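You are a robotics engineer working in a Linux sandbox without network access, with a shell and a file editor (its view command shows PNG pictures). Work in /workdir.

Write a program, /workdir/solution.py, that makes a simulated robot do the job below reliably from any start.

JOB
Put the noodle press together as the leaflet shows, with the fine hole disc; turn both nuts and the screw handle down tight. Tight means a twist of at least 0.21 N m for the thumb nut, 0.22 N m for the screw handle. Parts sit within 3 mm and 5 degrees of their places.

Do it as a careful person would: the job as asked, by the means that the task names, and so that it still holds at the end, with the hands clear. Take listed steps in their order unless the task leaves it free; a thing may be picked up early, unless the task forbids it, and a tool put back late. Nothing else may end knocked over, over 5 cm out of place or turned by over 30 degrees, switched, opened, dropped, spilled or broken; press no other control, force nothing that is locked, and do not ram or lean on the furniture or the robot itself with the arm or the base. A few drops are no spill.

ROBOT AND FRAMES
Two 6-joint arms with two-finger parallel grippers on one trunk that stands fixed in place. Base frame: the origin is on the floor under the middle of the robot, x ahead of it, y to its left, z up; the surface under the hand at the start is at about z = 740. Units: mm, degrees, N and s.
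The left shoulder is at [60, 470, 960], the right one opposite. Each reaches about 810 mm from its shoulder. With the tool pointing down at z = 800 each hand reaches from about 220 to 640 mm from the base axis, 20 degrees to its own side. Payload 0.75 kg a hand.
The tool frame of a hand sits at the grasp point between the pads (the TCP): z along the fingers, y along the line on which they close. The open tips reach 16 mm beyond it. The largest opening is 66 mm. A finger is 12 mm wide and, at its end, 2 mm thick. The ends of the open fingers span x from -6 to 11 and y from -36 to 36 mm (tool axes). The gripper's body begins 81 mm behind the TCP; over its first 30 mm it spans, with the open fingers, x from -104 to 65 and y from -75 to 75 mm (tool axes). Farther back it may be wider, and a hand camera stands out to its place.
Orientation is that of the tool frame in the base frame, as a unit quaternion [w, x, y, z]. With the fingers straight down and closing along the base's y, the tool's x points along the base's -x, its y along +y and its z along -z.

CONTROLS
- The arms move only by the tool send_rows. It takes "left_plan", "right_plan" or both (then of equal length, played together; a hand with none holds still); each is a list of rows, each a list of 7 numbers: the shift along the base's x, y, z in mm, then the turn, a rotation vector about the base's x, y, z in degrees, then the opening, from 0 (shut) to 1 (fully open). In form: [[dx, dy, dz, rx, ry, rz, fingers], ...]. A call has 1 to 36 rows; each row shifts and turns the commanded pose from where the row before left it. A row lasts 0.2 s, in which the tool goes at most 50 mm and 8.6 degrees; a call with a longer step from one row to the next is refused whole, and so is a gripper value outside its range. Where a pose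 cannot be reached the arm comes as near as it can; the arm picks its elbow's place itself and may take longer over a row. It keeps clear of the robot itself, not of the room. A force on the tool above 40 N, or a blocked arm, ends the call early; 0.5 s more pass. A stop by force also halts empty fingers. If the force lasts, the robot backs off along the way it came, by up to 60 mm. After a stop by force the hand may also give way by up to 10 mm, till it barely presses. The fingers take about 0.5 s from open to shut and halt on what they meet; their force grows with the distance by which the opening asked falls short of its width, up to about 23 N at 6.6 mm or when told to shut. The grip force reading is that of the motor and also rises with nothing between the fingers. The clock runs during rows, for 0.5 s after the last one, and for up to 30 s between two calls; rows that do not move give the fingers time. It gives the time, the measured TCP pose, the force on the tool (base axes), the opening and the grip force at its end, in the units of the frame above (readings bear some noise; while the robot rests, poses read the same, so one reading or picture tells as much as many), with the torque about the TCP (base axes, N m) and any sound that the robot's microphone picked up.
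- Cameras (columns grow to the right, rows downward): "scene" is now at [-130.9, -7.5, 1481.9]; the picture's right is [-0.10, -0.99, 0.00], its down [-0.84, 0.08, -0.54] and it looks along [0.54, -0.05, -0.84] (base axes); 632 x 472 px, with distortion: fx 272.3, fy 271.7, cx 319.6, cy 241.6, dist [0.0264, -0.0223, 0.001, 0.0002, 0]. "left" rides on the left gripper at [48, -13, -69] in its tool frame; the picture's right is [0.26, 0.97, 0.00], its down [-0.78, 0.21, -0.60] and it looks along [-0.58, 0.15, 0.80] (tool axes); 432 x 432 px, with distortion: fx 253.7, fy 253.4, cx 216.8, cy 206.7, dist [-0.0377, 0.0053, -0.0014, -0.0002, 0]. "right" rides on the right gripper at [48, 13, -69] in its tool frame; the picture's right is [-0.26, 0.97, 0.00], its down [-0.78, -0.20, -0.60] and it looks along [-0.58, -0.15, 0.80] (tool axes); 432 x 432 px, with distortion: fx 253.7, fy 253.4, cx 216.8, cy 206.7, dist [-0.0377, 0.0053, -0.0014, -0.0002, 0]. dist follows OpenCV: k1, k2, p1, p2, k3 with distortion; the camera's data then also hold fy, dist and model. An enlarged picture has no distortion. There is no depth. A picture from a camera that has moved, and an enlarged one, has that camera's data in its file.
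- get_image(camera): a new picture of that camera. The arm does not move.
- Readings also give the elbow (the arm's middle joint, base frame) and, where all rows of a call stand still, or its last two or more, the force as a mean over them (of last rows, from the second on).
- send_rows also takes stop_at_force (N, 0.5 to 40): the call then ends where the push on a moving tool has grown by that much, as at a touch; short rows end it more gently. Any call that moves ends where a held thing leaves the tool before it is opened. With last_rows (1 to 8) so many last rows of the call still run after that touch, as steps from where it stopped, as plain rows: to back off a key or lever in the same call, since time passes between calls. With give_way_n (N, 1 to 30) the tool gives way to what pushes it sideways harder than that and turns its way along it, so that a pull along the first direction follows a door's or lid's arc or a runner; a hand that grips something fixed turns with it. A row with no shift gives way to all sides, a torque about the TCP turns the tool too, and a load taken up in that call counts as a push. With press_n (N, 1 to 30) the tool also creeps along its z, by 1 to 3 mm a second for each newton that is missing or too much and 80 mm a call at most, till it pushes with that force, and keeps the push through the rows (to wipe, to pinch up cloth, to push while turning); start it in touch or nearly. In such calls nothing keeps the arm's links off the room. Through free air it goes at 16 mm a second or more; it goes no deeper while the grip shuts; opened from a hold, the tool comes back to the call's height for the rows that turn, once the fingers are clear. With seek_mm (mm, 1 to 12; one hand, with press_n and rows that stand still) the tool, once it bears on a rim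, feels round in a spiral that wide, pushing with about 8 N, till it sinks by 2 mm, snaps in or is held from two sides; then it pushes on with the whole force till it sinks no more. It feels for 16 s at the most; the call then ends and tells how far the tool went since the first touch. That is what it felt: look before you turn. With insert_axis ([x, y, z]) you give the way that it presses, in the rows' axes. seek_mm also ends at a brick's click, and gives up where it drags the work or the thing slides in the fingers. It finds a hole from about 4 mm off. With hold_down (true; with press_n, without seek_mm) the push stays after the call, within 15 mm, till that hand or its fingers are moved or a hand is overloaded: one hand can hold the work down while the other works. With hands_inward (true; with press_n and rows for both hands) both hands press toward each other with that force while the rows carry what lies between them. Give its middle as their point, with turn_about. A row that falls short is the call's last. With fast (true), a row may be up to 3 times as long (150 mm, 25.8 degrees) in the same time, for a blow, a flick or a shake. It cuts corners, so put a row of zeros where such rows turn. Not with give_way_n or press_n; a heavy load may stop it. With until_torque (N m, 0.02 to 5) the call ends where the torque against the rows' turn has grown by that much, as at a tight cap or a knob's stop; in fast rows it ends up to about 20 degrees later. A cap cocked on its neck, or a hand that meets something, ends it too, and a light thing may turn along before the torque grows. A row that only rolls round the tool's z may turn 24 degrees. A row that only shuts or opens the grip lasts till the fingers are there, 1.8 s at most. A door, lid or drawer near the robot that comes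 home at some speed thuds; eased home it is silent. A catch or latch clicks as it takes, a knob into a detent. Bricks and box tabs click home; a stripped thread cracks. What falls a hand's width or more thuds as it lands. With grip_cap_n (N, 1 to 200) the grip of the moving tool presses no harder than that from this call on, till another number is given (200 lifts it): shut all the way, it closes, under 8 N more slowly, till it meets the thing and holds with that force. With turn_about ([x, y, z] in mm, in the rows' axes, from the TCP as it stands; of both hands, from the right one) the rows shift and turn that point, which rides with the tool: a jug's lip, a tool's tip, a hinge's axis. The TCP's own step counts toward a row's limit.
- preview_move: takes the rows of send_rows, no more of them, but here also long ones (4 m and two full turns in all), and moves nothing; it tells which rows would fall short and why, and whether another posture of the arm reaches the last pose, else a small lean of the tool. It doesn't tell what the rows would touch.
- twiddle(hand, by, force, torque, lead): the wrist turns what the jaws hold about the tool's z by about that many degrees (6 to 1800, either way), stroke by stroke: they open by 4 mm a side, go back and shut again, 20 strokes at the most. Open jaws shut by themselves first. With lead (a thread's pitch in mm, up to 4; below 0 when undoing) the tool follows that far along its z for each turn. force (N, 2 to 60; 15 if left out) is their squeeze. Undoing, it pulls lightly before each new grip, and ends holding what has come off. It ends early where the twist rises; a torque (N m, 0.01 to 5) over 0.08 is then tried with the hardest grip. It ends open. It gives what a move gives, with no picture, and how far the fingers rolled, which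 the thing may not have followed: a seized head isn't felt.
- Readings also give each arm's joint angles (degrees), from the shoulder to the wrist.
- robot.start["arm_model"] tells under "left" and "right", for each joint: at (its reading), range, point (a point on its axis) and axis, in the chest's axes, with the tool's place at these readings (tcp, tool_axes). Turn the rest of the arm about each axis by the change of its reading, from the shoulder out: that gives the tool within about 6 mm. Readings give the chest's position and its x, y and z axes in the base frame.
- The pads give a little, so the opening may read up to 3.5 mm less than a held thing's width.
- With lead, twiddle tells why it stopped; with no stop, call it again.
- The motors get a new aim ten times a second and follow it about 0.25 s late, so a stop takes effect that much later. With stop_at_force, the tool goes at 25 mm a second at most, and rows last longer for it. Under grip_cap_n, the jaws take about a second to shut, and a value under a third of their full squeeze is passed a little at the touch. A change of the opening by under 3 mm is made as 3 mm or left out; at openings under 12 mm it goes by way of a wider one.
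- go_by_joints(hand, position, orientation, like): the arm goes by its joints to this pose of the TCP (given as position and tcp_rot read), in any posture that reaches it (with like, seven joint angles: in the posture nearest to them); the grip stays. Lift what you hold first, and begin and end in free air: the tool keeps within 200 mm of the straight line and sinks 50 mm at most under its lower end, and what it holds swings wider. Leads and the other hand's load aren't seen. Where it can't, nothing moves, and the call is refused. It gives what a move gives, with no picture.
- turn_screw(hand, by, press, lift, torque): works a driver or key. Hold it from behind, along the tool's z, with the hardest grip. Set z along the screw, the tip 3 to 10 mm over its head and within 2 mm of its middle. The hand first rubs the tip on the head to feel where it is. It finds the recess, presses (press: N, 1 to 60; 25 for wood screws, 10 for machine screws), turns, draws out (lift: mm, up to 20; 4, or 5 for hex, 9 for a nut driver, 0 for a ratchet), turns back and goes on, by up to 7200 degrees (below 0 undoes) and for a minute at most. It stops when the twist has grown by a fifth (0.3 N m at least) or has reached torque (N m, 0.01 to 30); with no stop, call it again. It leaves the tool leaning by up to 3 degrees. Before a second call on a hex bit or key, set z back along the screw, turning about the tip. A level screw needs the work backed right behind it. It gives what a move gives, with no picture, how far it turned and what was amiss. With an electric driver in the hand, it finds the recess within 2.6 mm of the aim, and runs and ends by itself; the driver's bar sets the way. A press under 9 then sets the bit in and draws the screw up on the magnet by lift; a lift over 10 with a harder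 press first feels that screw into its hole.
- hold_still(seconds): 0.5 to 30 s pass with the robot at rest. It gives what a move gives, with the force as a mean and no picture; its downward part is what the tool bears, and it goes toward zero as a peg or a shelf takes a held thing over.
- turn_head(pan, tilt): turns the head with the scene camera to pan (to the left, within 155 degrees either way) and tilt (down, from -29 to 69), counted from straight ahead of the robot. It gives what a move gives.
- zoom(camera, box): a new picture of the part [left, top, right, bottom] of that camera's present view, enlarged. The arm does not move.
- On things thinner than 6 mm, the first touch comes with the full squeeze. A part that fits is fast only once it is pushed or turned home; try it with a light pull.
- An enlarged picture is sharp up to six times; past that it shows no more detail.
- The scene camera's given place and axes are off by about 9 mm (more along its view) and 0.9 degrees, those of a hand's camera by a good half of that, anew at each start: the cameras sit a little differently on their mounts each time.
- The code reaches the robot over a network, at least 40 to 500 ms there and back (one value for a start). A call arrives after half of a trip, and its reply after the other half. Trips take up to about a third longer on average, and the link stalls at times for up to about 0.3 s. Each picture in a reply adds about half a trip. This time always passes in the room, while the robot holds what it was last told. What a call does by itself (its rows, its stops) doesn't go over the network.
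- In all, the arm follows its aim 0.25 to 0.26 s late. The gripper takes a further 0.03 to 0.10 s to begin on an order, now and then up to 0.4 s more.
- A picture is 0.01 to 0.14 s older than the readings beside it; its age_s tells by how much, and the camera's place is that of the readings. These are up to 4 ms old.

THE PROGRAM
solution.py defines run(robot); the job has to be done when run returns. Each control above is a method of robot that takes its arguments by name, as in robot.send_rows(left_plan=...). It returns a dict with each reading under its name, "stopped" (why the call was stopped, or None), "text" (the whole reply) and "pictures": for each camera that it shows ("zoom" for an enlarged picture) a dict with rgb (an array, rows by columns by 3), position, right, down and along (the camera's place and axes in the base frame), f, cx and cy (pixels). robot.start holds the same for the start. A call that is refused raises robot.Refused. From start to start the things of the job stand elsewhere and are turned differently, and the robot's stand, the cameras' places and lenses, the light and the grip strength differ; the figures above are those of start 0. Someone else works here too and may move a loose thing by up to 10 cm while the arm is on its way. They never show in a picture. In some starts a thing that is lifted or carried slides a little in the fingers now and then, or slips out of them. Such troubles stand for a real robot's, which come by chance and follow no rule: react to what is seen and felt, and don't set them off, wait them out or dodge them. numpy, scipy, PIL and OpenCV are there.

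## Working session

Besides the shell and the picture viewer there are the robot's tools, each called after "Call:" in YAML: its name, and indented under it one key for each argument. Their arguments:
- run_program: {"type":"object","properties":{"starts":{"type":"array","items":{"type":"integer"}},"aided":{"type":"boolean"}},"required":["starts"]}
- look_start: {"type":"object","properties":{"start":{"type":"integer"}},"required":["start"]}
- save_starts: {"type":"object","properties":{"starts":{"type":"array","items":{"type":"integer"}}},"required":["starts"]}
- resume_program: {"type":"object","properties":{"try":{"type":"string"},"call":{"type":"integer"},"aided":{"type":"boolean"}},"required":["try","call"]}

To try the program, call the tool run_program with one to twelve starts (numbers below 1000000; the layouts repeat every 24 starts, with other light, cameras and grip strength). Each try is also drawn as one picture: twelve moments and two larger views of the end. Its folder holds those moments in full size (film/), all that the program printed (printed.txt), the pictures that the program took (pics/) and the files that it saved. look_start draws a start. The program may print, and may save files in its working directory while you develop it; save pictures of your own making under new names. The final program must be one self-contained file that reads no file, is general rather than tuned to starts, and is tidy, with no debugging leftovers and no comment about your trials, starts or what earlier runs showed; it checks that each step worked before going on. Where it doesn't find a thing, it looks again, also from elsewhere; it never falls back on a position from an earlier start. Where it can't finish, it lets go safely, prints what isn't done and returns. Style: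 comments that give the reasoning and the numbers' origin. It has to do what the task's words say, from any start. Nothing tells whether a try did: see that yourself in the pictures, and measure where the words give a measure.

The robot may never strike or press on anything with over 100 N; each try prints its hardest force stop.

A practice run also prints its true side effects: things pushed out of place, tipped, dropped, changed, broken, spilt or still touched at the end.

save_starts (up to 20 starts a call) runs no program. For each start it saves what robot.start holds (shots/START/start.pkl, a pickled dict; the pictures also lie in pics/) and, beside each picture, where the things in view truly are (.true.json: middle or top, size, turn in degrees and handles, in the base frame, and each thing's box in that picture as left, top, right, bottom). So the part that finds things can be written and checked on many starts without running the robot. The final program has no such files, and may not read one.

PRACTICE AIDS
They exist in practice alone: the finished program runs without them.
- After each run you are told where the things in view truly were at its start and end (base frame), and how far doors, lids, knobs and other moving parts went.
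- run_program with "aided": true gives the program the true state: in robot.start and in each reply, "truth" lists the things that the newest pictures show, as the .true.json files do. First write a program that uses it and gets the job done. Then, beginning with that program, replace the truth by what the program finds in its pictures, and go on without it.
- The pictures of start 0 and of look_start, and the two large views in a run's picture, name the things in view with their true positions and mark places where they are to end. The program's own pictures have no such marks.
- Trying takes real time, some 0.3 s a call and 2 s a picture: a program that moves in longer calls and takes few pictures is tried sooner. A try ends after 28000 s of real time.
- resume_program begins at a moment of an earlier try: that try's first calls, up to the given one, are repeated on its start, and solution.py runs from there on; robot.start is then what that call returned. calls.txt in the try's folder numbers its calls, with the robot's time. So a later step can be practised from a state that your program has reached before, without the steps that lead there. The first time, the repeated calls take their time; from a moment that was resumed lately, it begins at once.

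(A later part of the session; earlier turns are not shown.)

Call:
run_program:
  starts: [0,1,2,3,4,5,6,7,8,9,10,11]
  aided: true

```text
start 0: the program ran to its end; ended at 15 s after 20 calls; force stops 0; side effects: none; picture: runs/008_start0/film.png
truly, at the start (base frame, mm): press frame middle [466.0, -44.0, 850.0], turned -123.0 degrees; catch dish middle [427.0, 390.0, 748.0], turned -143.0 degrees; fine hole disc middle [300.0, 240.0, 753.0], turned -90.0 degrees; press barrel middle [298.0, 62.0, 770.0], turned 52.0 degrees; press piston middle [324.0, -210.0, 777.0], turned 111.0 degrees; cross bar middle [456.0, -425.0, 751.0], turned -172.0 degrees; thumb nut middle [421.0, -228.0, 748.0], turned 3.0 degrees; thumb nut middle [317.0, -88.0, 748.0], turned -164.0 degrees; screw handle middle [289.0, -315.0, 752.0], turned 161.0 degrees; star disc middle [300.0, 140.0, 753.0], turned -90.0 degrees
truly, at the end (base frame, mm): press frame middle [466.0, -44.0, 850.0], turned -123.0 degrees; catch dish middle [427.0, 390.0, 748.0], turned -143.0 degrees; fine hole disc middle [300.0, 240.0, 753.0], turned -90.0 degrees; press barrel middle [298.0, 62.0, 770.0], turned 52.0 degrees; press piston middle [324.0, -210.0, 777.0], turned 111.0 degrees; cross bar middle [456.0, -425.0, 751.0], turned -172.0 degrees; thumb nut middle [421.0, -228.0, 748.0], turned 3.0 degrees; thumb nut middle [317.0, -88.0, 748.0], turned -164.0 degrees; screw handle middle [289.0, -315.0, 752.0], turned 161.0 degrees; star disc middle [300.0, 140.0, 753.0], turned -90.0 degrees

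start 1: the program ran to its end; ended at 19 s after 20 calls; force stops 0; side effects: none; picture: runs/008_start1/film.png
truly, at the start (base frame, mm): press frame middle [390.0, 58.0, 850.0], turned 7.0 degrees; catch dish middle [620.0, 393.0, 748.0], turned -11.0 degrees; fine hole disc middle [354.0, 294.0, 753.0], turned -82.0 degrees; press barrel middle [558.0, 169.0, 770.0], turned -99.0 degrees; press piston middle [359.0, -69.0, 777.0], turned 86.0 degrees; cross bar middle [398.0, -306.0, 751.0], turned 117.0 degrees; thumb nut middle [553.0, -223.0, 748.0], turned -153.0 degrees; thumb nut middle [489.0, -177.0, 748.0], turned 157.0 degrees; screw handle middle [536.0, -85.0, 752.0], turned -69.0 degrees; star disc middle [350.0, 190.0, 753.0], turned -90.0 degrees
truly, at the end (base frame, mm): press frame middle [390.0, 58.0, 850.0], turned 7.0 degrees; catch dish middle [620.0, 393.0, 748.0], turned -11.0 degrees; fine hole disc middle [354.0, 294.0, 753.0], turned -82.0 degrees; press barrel middle [558.0, 169.0, 770.0], turned -99.0 degrees; press piston middle [359.0, -69.0, 777.0], turned 86.0 degrees; cross bar middle [398.0, -306.0, 751.0], turned 117.0 degrees; thumb nut middle [553.0, -223.0, 748.0], turned -153.0 degrees; thumb nut middle [489.0, -177.0, 748.0], turned 157.0 degrees; screw handle middle [536.0, -85.0, 752.0], turned -69.0 degrees; star disc middle [350.0, 190.0, 753.0], turned -90.0 degrees

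start 2: the program ran to its end; ended at 15 s after 20 calls; force stops 0; side effects: none; picture: runs/008_start2/film.png
truly, at the start (base frame, mm): press frame middle [492.0, 72.0, 850.0], turned -56.0 degrees; catch dish middle [597.0, 384.0, 748.0], turned 99.0 degrees; fine hole disc middle [403.0, 335.0, 753.0], turned -95.0 degrees; press barrel middle [661.0, 207.0, 770.0], turned -179.0 degrees; press piston middle [445.0, -98.0, 777.0], turned 94.0 degrees; cross bar middle [619.0, -207.0, 751.0], turned -112.0 degrees; thumb nut middle [521.0, -314.0, 748.0], turned -154.0 degrees; thumb nut middle [649.0, 52.0, 748.0], turned -13.0 degrees; screw handle middle [335.0, -87.0, 752.0], turned 21.0 degrees; star disc middle [400.0, 240.0, 753.0], turned -90.0 degrees
truly, at the end (base frame, mm): press frame middle [492.0, 72.0, 850.0], turned -56.0 degrees; catch dish middle [597.0, 384.0, 748.0], turned 99.0 degrees; fine hole disc middle [403.0, 335.0, 753.0], turned -95.0 degrees; press barrel middle [661.0, 207.0, 770.0], turned -179.0 degrees; press piston middle [445.0, -98.0, 777.0], turned 94.0 degrees; cross bar middle [619.0, -207.0, 751.0], turned -112.0 degrees; thumb nut middle [521.0, -314.0, 748.0], turned -154.0 degrees; thumb nut middle [649.0, 52.0, 748.0], turned -13.0 degrees; screw handle middle [335.0, -87.0, 752.0], turned 21.0 degrees; star disc middle [400.0, 240.0, 753.0], turned -90.0 degrees

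start 3: the program ran to its end; ended at 25 s after 20 calls; force stops 0; side effects: none; picture: runs/008_start3/film.png
truly, at the start (base frame, mm): press frame middle [455.0, 49.0, 850.0], turned 86.0 degrees; catch dish middle [471.0, 416.0, 748.0], turned 177.0 degrees; fine hole disc middle [349.0, 285.0, 753.0], turned -104.0 degrees; press barrel middle [457.0, 273.0, 770.0], turned -92.0 degrees; press piston middle [628.0, -211.0, 777.0], turned -84.0 degrees; cross bar middle [446.0, -194.0, 751.0], turned -78.0 degrees; thumb nut middle [323.0, -136.0, 748.0], turned 81.0 degrees; thumb nut middle [327.0, -39.0, 748.0], turned -52.0 degrees; screw handle middle [339.0, -240.0, 752.0], turned 17.0 degrees; star disc middle [350.0, 190.0, 753.0], turned -90.0 degrees; noodle press leaflet middle [672.0, 79.0, 873.0], turned -82.0 degrees
truly, at the end (base frame, mm): press frame middle [455.0, 49.0, 850.0], turned 86.0 degrees; catch dish middle [471.0, 416.0, 748.0], turned 177.0 degrees; fine hole disc middle [349.0, 285.0, 753.0], turned -104.0 degrees; press barrel middle [457.0, 273.0, 770.0], turned -92.0 degrees; press piston middle [628.0, -211.0, 777.0], turned -84.0 degrees; cross bar middle [446.0, -194.0, 751.0], turned -78.0 degrees; thumb nut middle [323.0, -136.0, 748.0], turned 81.0 degrees; thumb nut middle [327.0, -39.0, 748.0], turned -52.0 degrees; screw handle middle [339.0, -240.0, 752.0], turned 17.0 degrees; star disc middle [350.0, 190.0, 753.0], turned -90.0 degrees

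start 4: the program ran to its end; ended at 16 s after 20 calls; force stops 0; side effects: none; picture: runs/008_start4/film.png
truly, at the start (base frame, mm): press frame middle [477.0, -5.0, 850.0], turned -112.0 degrees; catch dish middle [453.0, 224.0, 748.0], turned -71.0 degrees; fine hole disc middle [294.0, 147.0, 753.0], turned -89.0 degrees; press barrel middle [353.0, -212.0, 770.0], turned -157.0 degrees; press piston middle [308.0, -38.0, 777.0], turned 84.0 degrees; cross bar middle [457.0, -530.0, 751.0], turned -163.0 degrees; thumb nut middle [431.0, -238.0, 748.0], turned 84.0 degrees; thumb nut middle [488.0, -189.0, 748.0], turned 164.0 degrees; screw handle middle [373.0, -331.0, 752.0], turned -75.0 degrees; star disc middle [300.0, 40.0, 753.0], turned -90.0 degrees; noodle press leaflet middle [739.0, -91.0, 873.0], turned -97.0 degrees
truly, at the end (base frame, mm): press frame middle [477.0, -5.0, 850.0], turned -112.0 degrees; catch dish middle [453.0, 224.0, 748.0], turned -71.0 degrees; fine hole disc middle [294.0, 147.0, 753.0], turned -89.0 degrees; press barrel middle [353.0, -212.0, 770.0], turned -157.0 degrees; press piston middle [308.0, -38.0, 777.0], turned 84.0 degrees; cross bar middle [457.0, -530.0, 751.0], turned -163.0 degrees; thumb nut middle [431.0, -238.0, 748.0], turned 84.0 degrees; thumb nut middle [488.0, -189.0, 748.0], turned 164.0 degrees; screw handle middle [373.0, -331.0, 752.0], turned -75.0 degrees

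start 5: the program ran to its end; ended at 16 s after 20 calls; force stops 0; side effects: none; picture: runs/008_start5/film.png
truly, at the start (base frame, mm): press frame middle [504.0, 248.0, 850.0], turned 4.0 degrees; catch dish middle [501.0, 454.0, 748.0], turned -2.0 degrees; fine hole disc middle [352.0, 489.0, 753.0], turned -84.0 degrees; press barrel middle [357.0, 291.0, 770.0], turned -90.0 degrees; press piston middle [466.0, 119.0, 777.0], turned 162.0 degrees; cross bar middle [567.0, -83.0, 751.0], turned -53.0 degrees; thumb nut middle [309.0, 210.0, 748.0], turned 83.0 degrees; thumb nut middle [357.0, -85.0, 748.0], turned 50.0 degrees; screw handle middle [339.0, -240.0, 752.0], turned -30.0 degrees; star disc middle [350.0, 390.0, 753.0], turned -90.0 degrees
truly, at the end (base frame, mm): press frame middle [504.0, 248.0, 850.0], turned 4.0 degrees; catch dish middle [501.0, 454.0, 748.0], turned -2.0 degrees; fine hole disc middle [352.0, 489.0, 753.0], turned -84.0 degrees; press barrel middle [357.0, 291.0, 770.0], turned -90.0 degrees; press piston middle [466.0, 119.0, 777.0], turned 162.0 degrees; cross bar middle [567.0, -83.0, 751.0], turned -53.0 degrees; thumb nut middle [309.0, 210.0, 748.0], turned 83.0 degrees; thumb nut middle [357.0, -85.0, 748.0], turned 50.0 degrees; screw handle middle [339.0, -240.0, 752.0], turned -30.0 degrees; star disc middle [350.0, 390.0, 753.0], turned -90.0 degrees

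start 6: the program ran to its end; ended at 40 s after 30 calls; force stops 0; side effects: none; picture: runs/008_start6/film.png
truly, at the start (base frame, mm): press frame middle [498.0, -227.0, 850.0], turned 177.0 degrees; catch dish middle [488.0, 131.0, 748.0], turned -154.0 degrees; fine hole disc middle [353.0, 89.0, 753.0], turned -94.0 degrees; press barrel middle [339.0, 157.0, 770.0], turned -1.0 degrees; press piston middle [439.0, -90.0, 777.0], turned 174.0 degrees; cross bar middle [483.0, -483.0, 751.0], turned -129.0 degrees; thumb nut middle [356.0, -186.0, 748.0], turned 46.0 degrees; thumb nut middle [643.0, -285.0, 748.0], turned 173.0 degrees; screw handle middle [328.0, -431.0, 752.0], turned -120.0 degrees; star disc middle [350.0, -10.0, 753.0], turned -90.0 degrees
truly, at the end (base frame, mm): press frame middle [498.0, -227.0, 850.0], turned 177.0 degrees; catch dish middle [488.0, 131.0, 748.0], turned -154.0 degrees; fine hole disc middle [353.0, 89.0, 753.0], turned -94.0 degrees; press barrel middle [339.0, 157.0, 770.0], turned -1.0 degrees; press piston middle [439.0, -90.0, 777.0], turned 174.0 degrees; cross bar middle [483.0, -483.0, 751.0], turned -129.0 degrees; thumb nut middle [356.0, -186.0, 748.0], turned 46.0 degrees; thumb nut middle [643.0, -285.0, 748.0], turned 173.0 degrees; screw handle middle [328.0, -431.0, 752.0], turned -120.0 degrees; star disc middle [350.0, -10.0, 753.0], turned -90.0 degrees
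[ -28.79   22.48  126.17 -119.19   61.07   15.42]
[ -28.79   22.48  126.17 -119.19   61.07  -74.58]
[ -28.79   22.48  126.17 -119.19   61.07  105.42]

start 7: the program ran to its end; ended at 16 s after 20 calls; force stops 0; side effects: none; picture: runs/008_start7/film.png
truly, at the start (base frame, mm): press frame middle [366.0, -89.0, 850.0], turned -173.0 degrees; catch dish middle [463.0, 290.0, 748.0], turned 50.0 degrees; fine hole disc middle [300.0, 240.0, 753.0], turned -90.0 degrees; press barrel middle [402.0, 42.0, 770.0], turned 158.0 degrees; press piston middle [296.0, -452.0, 777.0], turned 172.0 degrees; cross bar middle [437.0, -454.0, 751.0], turned -44.0 degrees; thumb nut middle [566.0, -155.0, 748.0], turned 167.0 degrees; thumb nut middle [368.0, -301.0, 748.0], turned -25.0 degrees; screw handle middle [511.0, -291.0, 752.0], turned 34.0 degrees; star disc middle [300.0, 140.0, 753.0], turned -90.0 degrees; noodle press leaflet middle [723.0, -64.0, 873.0], turned -92.0 degrees
truly, at the end (base frame, mm): press frame middle [366.0, -89.0, 850.0], turned -173.0 degrees; catch dish middle [463.0, 290.0, 748.0], turned 50.0 degrees; fine hole disc middle [300.0, 240.0, 753.0], turned -90.0 degrees; press barrel middle [402.0, 42.0, 770.0], turned 158.0 degrees; press piston middle [296.0, -452.0, 777.0], turned 172.0 degrees; cross bar middle [437.0, -454.0, 751.0], turned -44.0 degrees; thumb nut middle [566.0, -155.0, 748.0], turned 167.0 degrees; thumb nut middle [368.0, -301.0, 748.0], turned -25.0 degrees; screw handle middle [511.0, -291.0, 752.0], turned 34.0 degrees; star disc middle [300.0, 140.0, 753.0], turned -90.0 degrees

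start 8: the program ran to its end; ended at 14 s after 20 calls; force stops 0; side effects: none; picture: runs/008_start8/film.png
truly, at the start (base frame, mm): press frame middle [469.0, 40.0, 850.0], turned -112.0 degrees; catch dish middle [477.0, 424.0, 748.0], turned -123.0 degrees; fine hole disc middle [305.0, 291.0, 753.0], turned -91.0 degrees; press barrel middle [455.0, 257.0, 770.0], turned 177.0 degrees; press piston middle [524.0, -154.0, 777.0], turned -167.0 degrees; cross bar middle [529.0, -400.0, 751.0], turned -153.0 degrees; thumb nut middle [346.0, -171.0, 748.0], turned 15.0 degrees; thumb nut middle [371.0, -362.0, 748.0], turned -34.0 degrees; screw handle middle [464.0, -249.0, 752.0], turned -1.0 degrees; star disc middle [300.0, 190.0, 753.0], turned -90.0 degrees; noodle press leaflet middle [729.0, -12.0, 873.0], turned -98.0 degrees
truly, at the end (base frame, mm): press frame middle [469.0, 40.0, 850.0], turned -112.0 degrees; catch dish middle [477.0, 424.0, 748.0], turned -123.0 degrees; fine hole disc middle [305.0, 291.0, 753.0], turned -91.0 degrees; press barrel middle [455.0, 257.0, 770.0], turned 177.0 degrees; press piston middle [524.0, -154.0, 777.0], turned -167.0 degrees; cross bar middle [529.0, -400.0, 751.0], turned -153.0 degrees; thumb nut middle [346.0, -171.0, 748.0], turned 15.0 degrees; thumb nut middle [371.0, -362.0, 748.0], turned -34.0 degrees; screw handle middle [464.0, -249.0, 752.0], turned -1.0 degrees; star disc middle [300.0, 190.0, 753.0], turned -90.0 degrees

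start 9: the program ran to its end; ended at 16 s after 20 calls; force stops 0; side effects: none; picture: runs/008_start9/film.png
truly, at the start (base frame, mm): press frame middle [514.0, 57.0, 850.0], turned -57.0 degrees; catch dish middle [483.0, 297.0, 748.0], turned 82.0 degrees; fine hole disc middle [350.0, 290.0, 753.0], turned -90.0 degrees; press barrel middle [607.0, 240.0, 770.0], turned -119.0 degrees; press piston middle [319.0, -102.0, 777.0], turned -174.0 degrees; cross bar middle [534.0, -236.0, 751.0], turned -99.0 degrees; thumb nut middle [421.0, -231.0, 748.0], turned 79.0 degrees; thumb nut middle [623.0, -307.0, 748.0], turned 156.0 degrees; screw handle middle [426.0, -121.0, 752.0], turned -174.0 degrees; star disc middle [350.0, 190.0, 753.0], turned -90.0 degrees
truly, at the end (base frame, mm): press frame middle [514.0, 57.0, 850.0], turned -57.0 degrees; catch dish middle [483.0, 297.0, 748.0], turned 82.0 degrees; fine hole disc middle [350.0, 290.0, 753.0], turned -90.0 degrees; press barrel middle [607.0, 240.0, 770.0], turned -119.0 degrees; press piston middle [319.0, -102.0, 777.0], turned -174.0 degrees; cross bar middle [534.0, -236.0, 751.0], turned -99.0 degrees; thumb nut middle [421.0, -231.0, 748.0], turned 79.0 degrees; thumb nut middle [623.0, -307.0, 748.0], turned 156.0 degrees; screw handle middle [426.0, -121.0, 752.0], turned -174.0 degrees; star disc middle [350.0, 190.0, 753.0], turned -90.0 degrees

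start 10: the program ran to its end; ended at 15 s after 20 calls; force stops 0; side effects: none; picture: runs/008_start10/film.png
truly, at the start (base frame, mm): press frame middle [474.0, -8.0, 850.0], turned -134.0 degrees; catch dish middle [573.0, 335.0, 748.0], turned -170.0 degrees; fine hole disc middle [346.0, 284.0, 753.0], turned -94.0 degrees; press barrel middle [489.0, 206.0, 770.0], turned 64.0 degrees; press piston middle [325.0, -208.0, 777.0], turned -7.0 degrees; cross bar middle [623.0, -364.0, 751.0], turned -3.0 degrees; thumb nut middle [318.0, -324.0, 748.0], turned -169.0 degrees; thumb nut middle [415.0, -238.0, 748.0], turned 94.0 degrees; screw handle middle [397.0, -302.0, 752.0], turned -151.0 degrees; star disc middle [350.0, 190.0, 753.0], turned -90.0 degrees
truly, at the end (base frame, mm): press frame middle [474.0, -8.0, 850.0], turned -134.0 degrees; catch dish middle [573.0, 335.0, 748.0], turned -170.0 degrees; fine hole disc middle [346.0, 284.0, 753.0], turned -94.0 degrees; press barrel middle [489.0, 206.0, 770.0], turned 64.0 degrees; press piston middle [325.0, -208.0, 777.0], turned -7.0 degrees; cross bar middle [623.0, -364.0, 751.0], turned -3.0 degrees; thumb nut middle [318.0, -324.0, 748.0], turned -169.0 degrees; thumb nut middle [415.0, -238.0, 748.0], turned 94.0 degrees; screw handle middle [397.0, -302.0, 752.0], turned -151.0 degrees; star disc middle [350.0, 190.0, 753.0], turned -90.0 degrees

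start 11: the program ran to its end; ended at 18 s after 20 calls; force stops 0; side effects: none; picture: runs/008_start11/film.png
truly, at the start (base frame, mm): press frame middle [465.0, 244.0, 850.0], turned -151.0 degrees; catch dish middle [545.0, 419.0, 748.0], turned 81.0 degrees; fine hole disc middle [300.0, 440.0, 753.0], turned -90.0 degrees; press barrel middle [377.0, 68.0, 770.0], turned 92.0 degrees; press piston middle [346.0, -277.0, 777.0], turned -156.0 degrees; cross bar middle [474.0, -224.0, 751.0], turned 124.0 degrees; thumb nut middle [503.0, -14.0, 748.0], turned 78.0 degrees; thumb nut middle [470.0, 89.0, 748.0], turned -151.0 degrees; screw handle middle [398.0, -42.0, 752.0], turned -59.0 degrees; star disc middle [300.0, 340.0, 753.0], turned -90.0 degrees
truly, at the end (base frame, mm): press frame middle [465.0, 244.0, 850.0], turned -151.0 degrees; catch dish middle [545.0, 419.0, 748.0], turned 81.0 degrees; fine hole disc middle [300.0, 440.0, 753.0], turned -90.0 degrees; press barrel middle [377.0, 68.0, 770.0], turned 92.0 degrees; press piston middle [346.0, -277.0, 777.0], turned -156.0 degrees; cross bar middle [474.0, -224.0, 751.0], turned 124.0 degrees; thumb nut middle [503.0, -14.0, 748.0], turned 78.0 degrees; thumb nut middle [470.0, 89.0, 748.0], turned -151.0 degrees; screw handle middle [398.0, -42.0, 752.0], turned -59.0 degrees; star disc middle [300.0, 340.0, 753.0], turned -90.0 degrees
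```

```bash
cd /workdir && ls -la . src dev runs && wc -l src/* dev/*
```

```text
.:
total 68
drwxr-xr-x  9 agent agent  4096 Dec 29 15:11 .
drwxr-xr-x 22 root  root   4096 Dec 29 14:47 ..
drwxr-xr-x  2 agent agent  4096 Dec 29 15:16 dev
drwxr-xr-x  2 agent agent  4096 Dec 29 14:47 pics
drwxr-xr-x 21 agent agent  4096 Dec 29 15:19 runs
drwxr-xr-x 14 agent agent  4096 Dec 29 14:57 shots
-rw-r--r--  1 agent agent 25733 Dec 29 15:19 solution.py
drwxr-xr-x  2 agent agent  4096 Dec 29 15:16 src
drwxr-xr-x  3 agent agent  4096 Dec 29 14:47 start0
drwxr-xr-x  2 agent agent  4096 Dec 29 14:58 tools

dev:
total 28
drwxr-xr-x 2 agent agent 4096 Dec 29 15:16 .
drwxr-xr-x 9 agent agent 4096 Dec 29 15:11 ..
-rw-r--r-- 1 agent agent 3263 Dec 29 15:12 arm1.py
-rw-r--r-- 1 agent agent 1853 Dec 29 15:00 base0.py
-rw-r--r-- 1 agent agent 6061 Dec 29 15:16 dims.py
-rw-r--r-- 1 agent agent  978 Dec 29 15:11 tools.py

runs:
total 84
drwxr-xr-x 21 agent agent 4096 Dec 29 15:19 .
drwxr-xr-x  9 agent agent 4096 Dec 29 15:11 ..
drwxr-xr-x  4 agent agent 4096 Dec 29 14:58 002_start4
drwxr-xr-x  4 agent agent 4096 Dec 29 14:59 003_start4
drwxr-xr-x  4 agent agent 4096 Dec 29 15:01 004_start4
drwxr-xr-x  4 agent agent 4096 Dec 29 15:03 005_start0
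drwxr-xr-x  4 agent agent 4096 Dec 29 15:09 006_start1
drwxr-xr-x  4 agent agent 4096 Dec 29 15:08 006_start7
drwxr-xr-x  4 agent agent 4096 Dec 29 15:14 007_start1
drwxr-xr-x  4 agent agent 4096 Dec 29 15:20 008_start0
drwxr-xr-x  4 agent agent 4096 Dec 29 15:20 008_start1
drwxr-xr-x  4 agent agent 4096 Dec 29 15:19 008_start10
drwxr-xr-x  4 agent agent 4096 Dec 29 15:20 008_start11
drwxr-xr-x  4 agent agent 4096 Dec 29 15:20 008_start2
drwxr-xr-x  4 agent agent 4096 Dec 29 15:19 008_start3
drwxr-xr-x  4 agent agent 4096 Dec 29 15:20 008_start4
drwxr-xr-x  4 agent agent 4096 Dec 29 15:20 008_start5
drwxr-xr-x  4 agent agent 4096 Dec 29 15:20 008_start6
drwxr-xr-x  4 agent agent 4096 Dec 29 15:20 008_start7
drwxr-xr-x  4 agent agent 4096 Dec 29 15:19 008_start8
drwxr-xr-x  4 agent agent 4096 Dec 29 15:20 008_start9

src:
total 36
drwxr-xr-x 2 agent agent  4096 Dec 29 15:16 .
drwxr-xr-x 9 agent agent  4096 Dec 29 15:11 ..
-rw-r--r-- 1 agent agent  1822 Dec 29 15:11 10_geom.py
-rw-r--r-- 1 agent agent  7019 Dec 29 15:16 20_shape.py
-rw-r--r-- 1 agent agent 10406 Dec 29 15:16 40_fit.py
-rw-r--r-- 1 agent agent  2334 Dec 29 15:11 50_kin.py
   85 src/10_geom.py
  131 src/20_shape.py
  195 src/40_fit.py
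   46 src/50_kin.py
   65 dev/arm1.py
   35 dev/base0.py
  100 dev/dims.py
   20 dev/tools.py
  677 total
```

```bash
cd /workdir && cat src/10_geom.py src/20_shape.py
```

```text
import itertools

import cv2
import numpy as np
from scipy.spatial import ConvexHull
from scipy.spatial.transform import Rotation

UP = np.array([0.0, 0.0, 1.0])
TABLE = 740.0  # height of the work surface, from the task


# ---------------------------------------------------------------- poses (4 x 4, mm and degrees)

def rot(vector):
    return cv2.Rodrigues(np.radians(np.asarray(vector, float)))[0]


def turn_of(matrix):
    return Rotation.from_matrix(matrix[:3, :3]).as_rotvec(degrees=True)


def pose(place=(0, 0, 0), turn=(0, 0, 0)):
    out = np.eye(4)
    out[:3, :3] = turn if np.ndim(turn) == 2 else rot(turn)
    out[:3, 3] = place
    return out


def upright(x, y, z, yaw=0.0):
    return pose((x, y, z), (0, 0, yaw))


def inv(t):
    return pose(-t[:3, :3].T @ t[:3, 3], t[:3, :3].T)


def apply(t, points):
    return np.asarray(points, float) @ t[:3, :3].T + t[:3, 3]


def shifted(t, by):
    return pose(t[:3, 3] + by, t[:3, :3])


def unit(v):
    v = np.asarray(v, float)
    return v / np.maximum(np.linalg.norm(v, axis=-1, keepdims=True), 1e-12)


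def norm(v):
    return float(np.linalg.norm(v))


def wrap(angle, period=360.0):
    return (angle + period / 2) % period - period / 2


def bearing(v):
    return float(np.degrees(np.arctan2(v[1], v[0])))


def yaw_of(t):
    return bearing(t[:3, 0])


def swing(a, b):
    """The least turn that takes direction a to direction b."""
    a, b = unit(a), unit(b)
    axis = np.cross(a, b)
    return unit(axis) * np.degrees(np.arctan2(norm(axis), a @ b))


def tilt_of(t):
    return norm(swing(t[:3, 2], UP))


def gap(a, b):
    """Shift and turn, in base axes, from pose a to pose b."""
    return np.r_[b[:3, 3] - a[:3, 3], turn_of(b[:3, :3] @ a[:3, :3].T)]


def nudged(t, by):
    return pose(t[:3, 3] + by[:3], rot(by[3:]) @ t[:3, :3])


# ---------------------------------------------------------------- shapes: edges to look for, solids that hide them

class Shape:
    """Edge samples and solids of one rigid thing, in its own frame.

    A sample has a point, a tangent, the normals of the two faces that meet there, the radius by which
    the edge is rounded, and weights for when it shows as an outline and as a crease.
    """

    def __init__(self, step=1.5):
        self.step = step
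        self.rows = []
        self.cones = np.zeros((0, 6))
        self.hulls = []
        self.group = 0

    def _add(self, points, tangent, n1, n2, radius, outline, crease, smear=0.0):
        self.group += 1
        columns = [points, tangent, n1, n2]
        count = len(points)
        extra = [np.broadcast_to(v, count)[:, None] for v in (radius, outline, crease, smear, self.group)]
        self.rows.append(np.hstack([np.broadcast_to(c, (count, 3)) for c in columns] + extra))

    def _along(self, a, b, count=None):
        a, b = np.asarray(a, float), np.asarray(b, float)
        count = count or max(2, int(norm(np.round(b - a)) / self.step))
        return a + (b - a) * ((np.arange(count) + 0.5) / count)[:, None]

    def line(self, a, b, n1, n2, radius=0.0, outline=1.0, crease=0.0):
        self._add(self._along(a, b), unit(np.subtract(b, a)), unit(n1), unit(n2), radius, outline, crease)

    def rod(self, a, b, radius, weight=1.0, smear=0.0):
        """The two outlines of a round rod; smear averages the picture along it, over a thread's pitch."""
        for side in (1, -1):
            self._add(self._along(a, b), side * unit(np.subtract(b, a)), 0, 0, radius, weight, 0, smear)

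    def circle(self, at, r, z, n1, n2, radius=0.0, outline=1.0, crease=0.0):
        count = max(12, int(2 * np.pi * round(r) / self.step))
        angle = np.arange(count) * 2 * np.pi / count
        out = np.c_[np.cos(angle), np.sin(angle), np.zeros(count)]
        normals = [out * n[0] + UP * n[1] for n in (unit(n1), unit(n2))]
        self._add(out * r + (*at, z), np.cross(UP, out), *normals, radius, outline, crease)

    def turned(self, profile, at=(0, 0), closed=False):
        """A lathed solid. The profile runs anticlockwise in (r, z): (r, z, outline weight, crease weight)."""
        corners = np.array([p[:2] for p in profile], float)
        ends = np.roll(corners, -1, 0)
        normals = unit((ends - corners)[:, ::-1] * (1, -1))
        last = len(profile) if closed else len(profile) - 1
        for i, (r, z, outline, crease) in enumerate(profile):
            if (closed or 0 < i < last) and (outline or crease):
                self.circle(at, r, z, normals[i - 1], normals[i], 0, outline, crease)
            if i < last:
                self.cones = np.vstack([self.cones, (*at, r, z, *ends[i])])

    def solid(self, points):
        self.hulls.append(ConvexHull(np.asarray(points, float)).equations)

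    def box(self, low, high, radius=0.0, top=0.0, bottom=1.0, sides=0.0):
        """A box with rounded edges; top and sides weigh its creases, bottom its lower outline."""
        low, high = np.add(low, radius, dtype=float), np.subtract(high, radius, dtype=float)
        axes = np.eye(3)
        self.hulls.append(np.r_[np.c_[axes, -high], np.c_[-axes, low]])
        for k in range(3):
            i, j = (k + 1) % 3, (k + 2) % 3
            for si, sj in itertools.product((-1, 1), repeat=2):
                a = low.copy()
                a[i], a[j] = (low, high)[si > 0][i], (low, high)[sj > 0][j]
                b = a.copy()
                b[k] = high[k]
                below = k < 2 and a[2] == low[2]
                self.line(a, b, si * axes[i], sj * axes[j], radius, bottom if below else 1.0,
                          sides if k == 2 else 0.0 if below else top)

    def done(self):
        rows = np.vstack(self.rows)
        self.point, self.tangent, self.n1, self.n2 = (rows[:, i:i + 3] for i in (0, 3, 6, 9))
        self.radius, self.outline, self.crease, self.smear, self.group = rows[:, 12:].T
        self.smooth = ~self.n1.any(1)
        low = (self.point - self.radius[:, None]).min(0)
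        high = (self.point + self.radius[:, None]).max(0)
        self.middle, self.size = (low + high) / 2, norm(high - low)
        return self

    def edges(self, eye, which=slice(None)):
        """Where the samples lie as seen from eye, their weights, and a way out of the solid from each."""
        point, n1, n2 = self.point[which], self.n1[which], self.n2[which]
        radius, smooth = self.radius[which], self.smooth[which]
        view = unit(eye - point)
        side = unit(np.cross(self.tangent[which], view))
        side *= np.where(smooth | ((side * (n1 + n2)).sum(1) > 0), 1, -1)[:, None]
        # A sight line grazes a round edge a little before its middle.
        across = np.linalg.norm(np.cross(self.tangent[which], eye - point), axis=1)
        lead = np.clip(radius / np.maximum(across, 1e-6), 0, 0.9)[:, None]
        toward = unit(view - self.tangent[which] * (view * self.tangent[which]).sum(1, keepdims=True))
        side = side * np.sqrt(1 - lead ** 2) + toward * lead
        f1, f2 = (n1 * view).sum(1), (n2 * view).sum(1)
        outline = smooth | (f1 * f2 < 0)
        crease = (f1 > 0.03) & (f2 > 0.03)
        out = np.where(outline[:, None], side, unit(n1 + n2))
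        weight = np.where(outline, self.outline[which], np.where(crease, self.crease[which], 0))
        return point + out * radius[:, None], weight, out

    def hides(self, points, eye):
        """Whether this shape lies between each of the points and the eye (all in its own frame)."""
        ray = eye - points
        hit = np.zeros(len(points), bool)
        with np.errstate(divide="ignore", invalid="ignore"):
            for planes in self.hulls:
                rate = ray @ planes[:, :3].T
                t = -(points @ planes[:, :3].T + planes[:, 3]) / np.where(rate == 0, 1e-12, rate)
                enter = np.where(rate < 0, t, 0).max(1).clip(0)
                hit |= enter < np.where(rate >= 0, t, 1).min(1).clip(None, 1)
            if len(self.cones):
                cx, cy, r0, z0, r1, z1 = self.cones.T
                x, y, z = points[:, :1] - cx, points[:, 1:2] - cy, points[:, 2:]
                dx, dy, dz = ray[:, :1], ray[:, 1:2], ray[:, 2:]
                flat = abs(z1 - z0) < 1e-6
                t = (z0 - z) / dz
                r = np.hypot(x + t * dx, y + t * dy)
                hit |= (flat & (t > 0) & (t < 1) & ((r - r0) * (r - r1) < 0)).any(1)
                slope = np.where(flat, 0, (r1 - r0) / np.where(flat, 1, z1 - z0))
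                r, dr = r0 + slope * (z - z0), slope * dz
                a, b, c = dx * dx + dy * dy - dr * dr, x * dx + y * dy - r * dr, x * x + y * y - r * r
                root = np.sqrt(b * b - a * c)
                for t in ((-b - root) / a, (-b + root) / a):
                    height = z + t * dz
                    hit |= (~flat & (t > 0) & (t < 1) & ((height - z0) * (height - z1) < 0)).any(1)
        return hit
```

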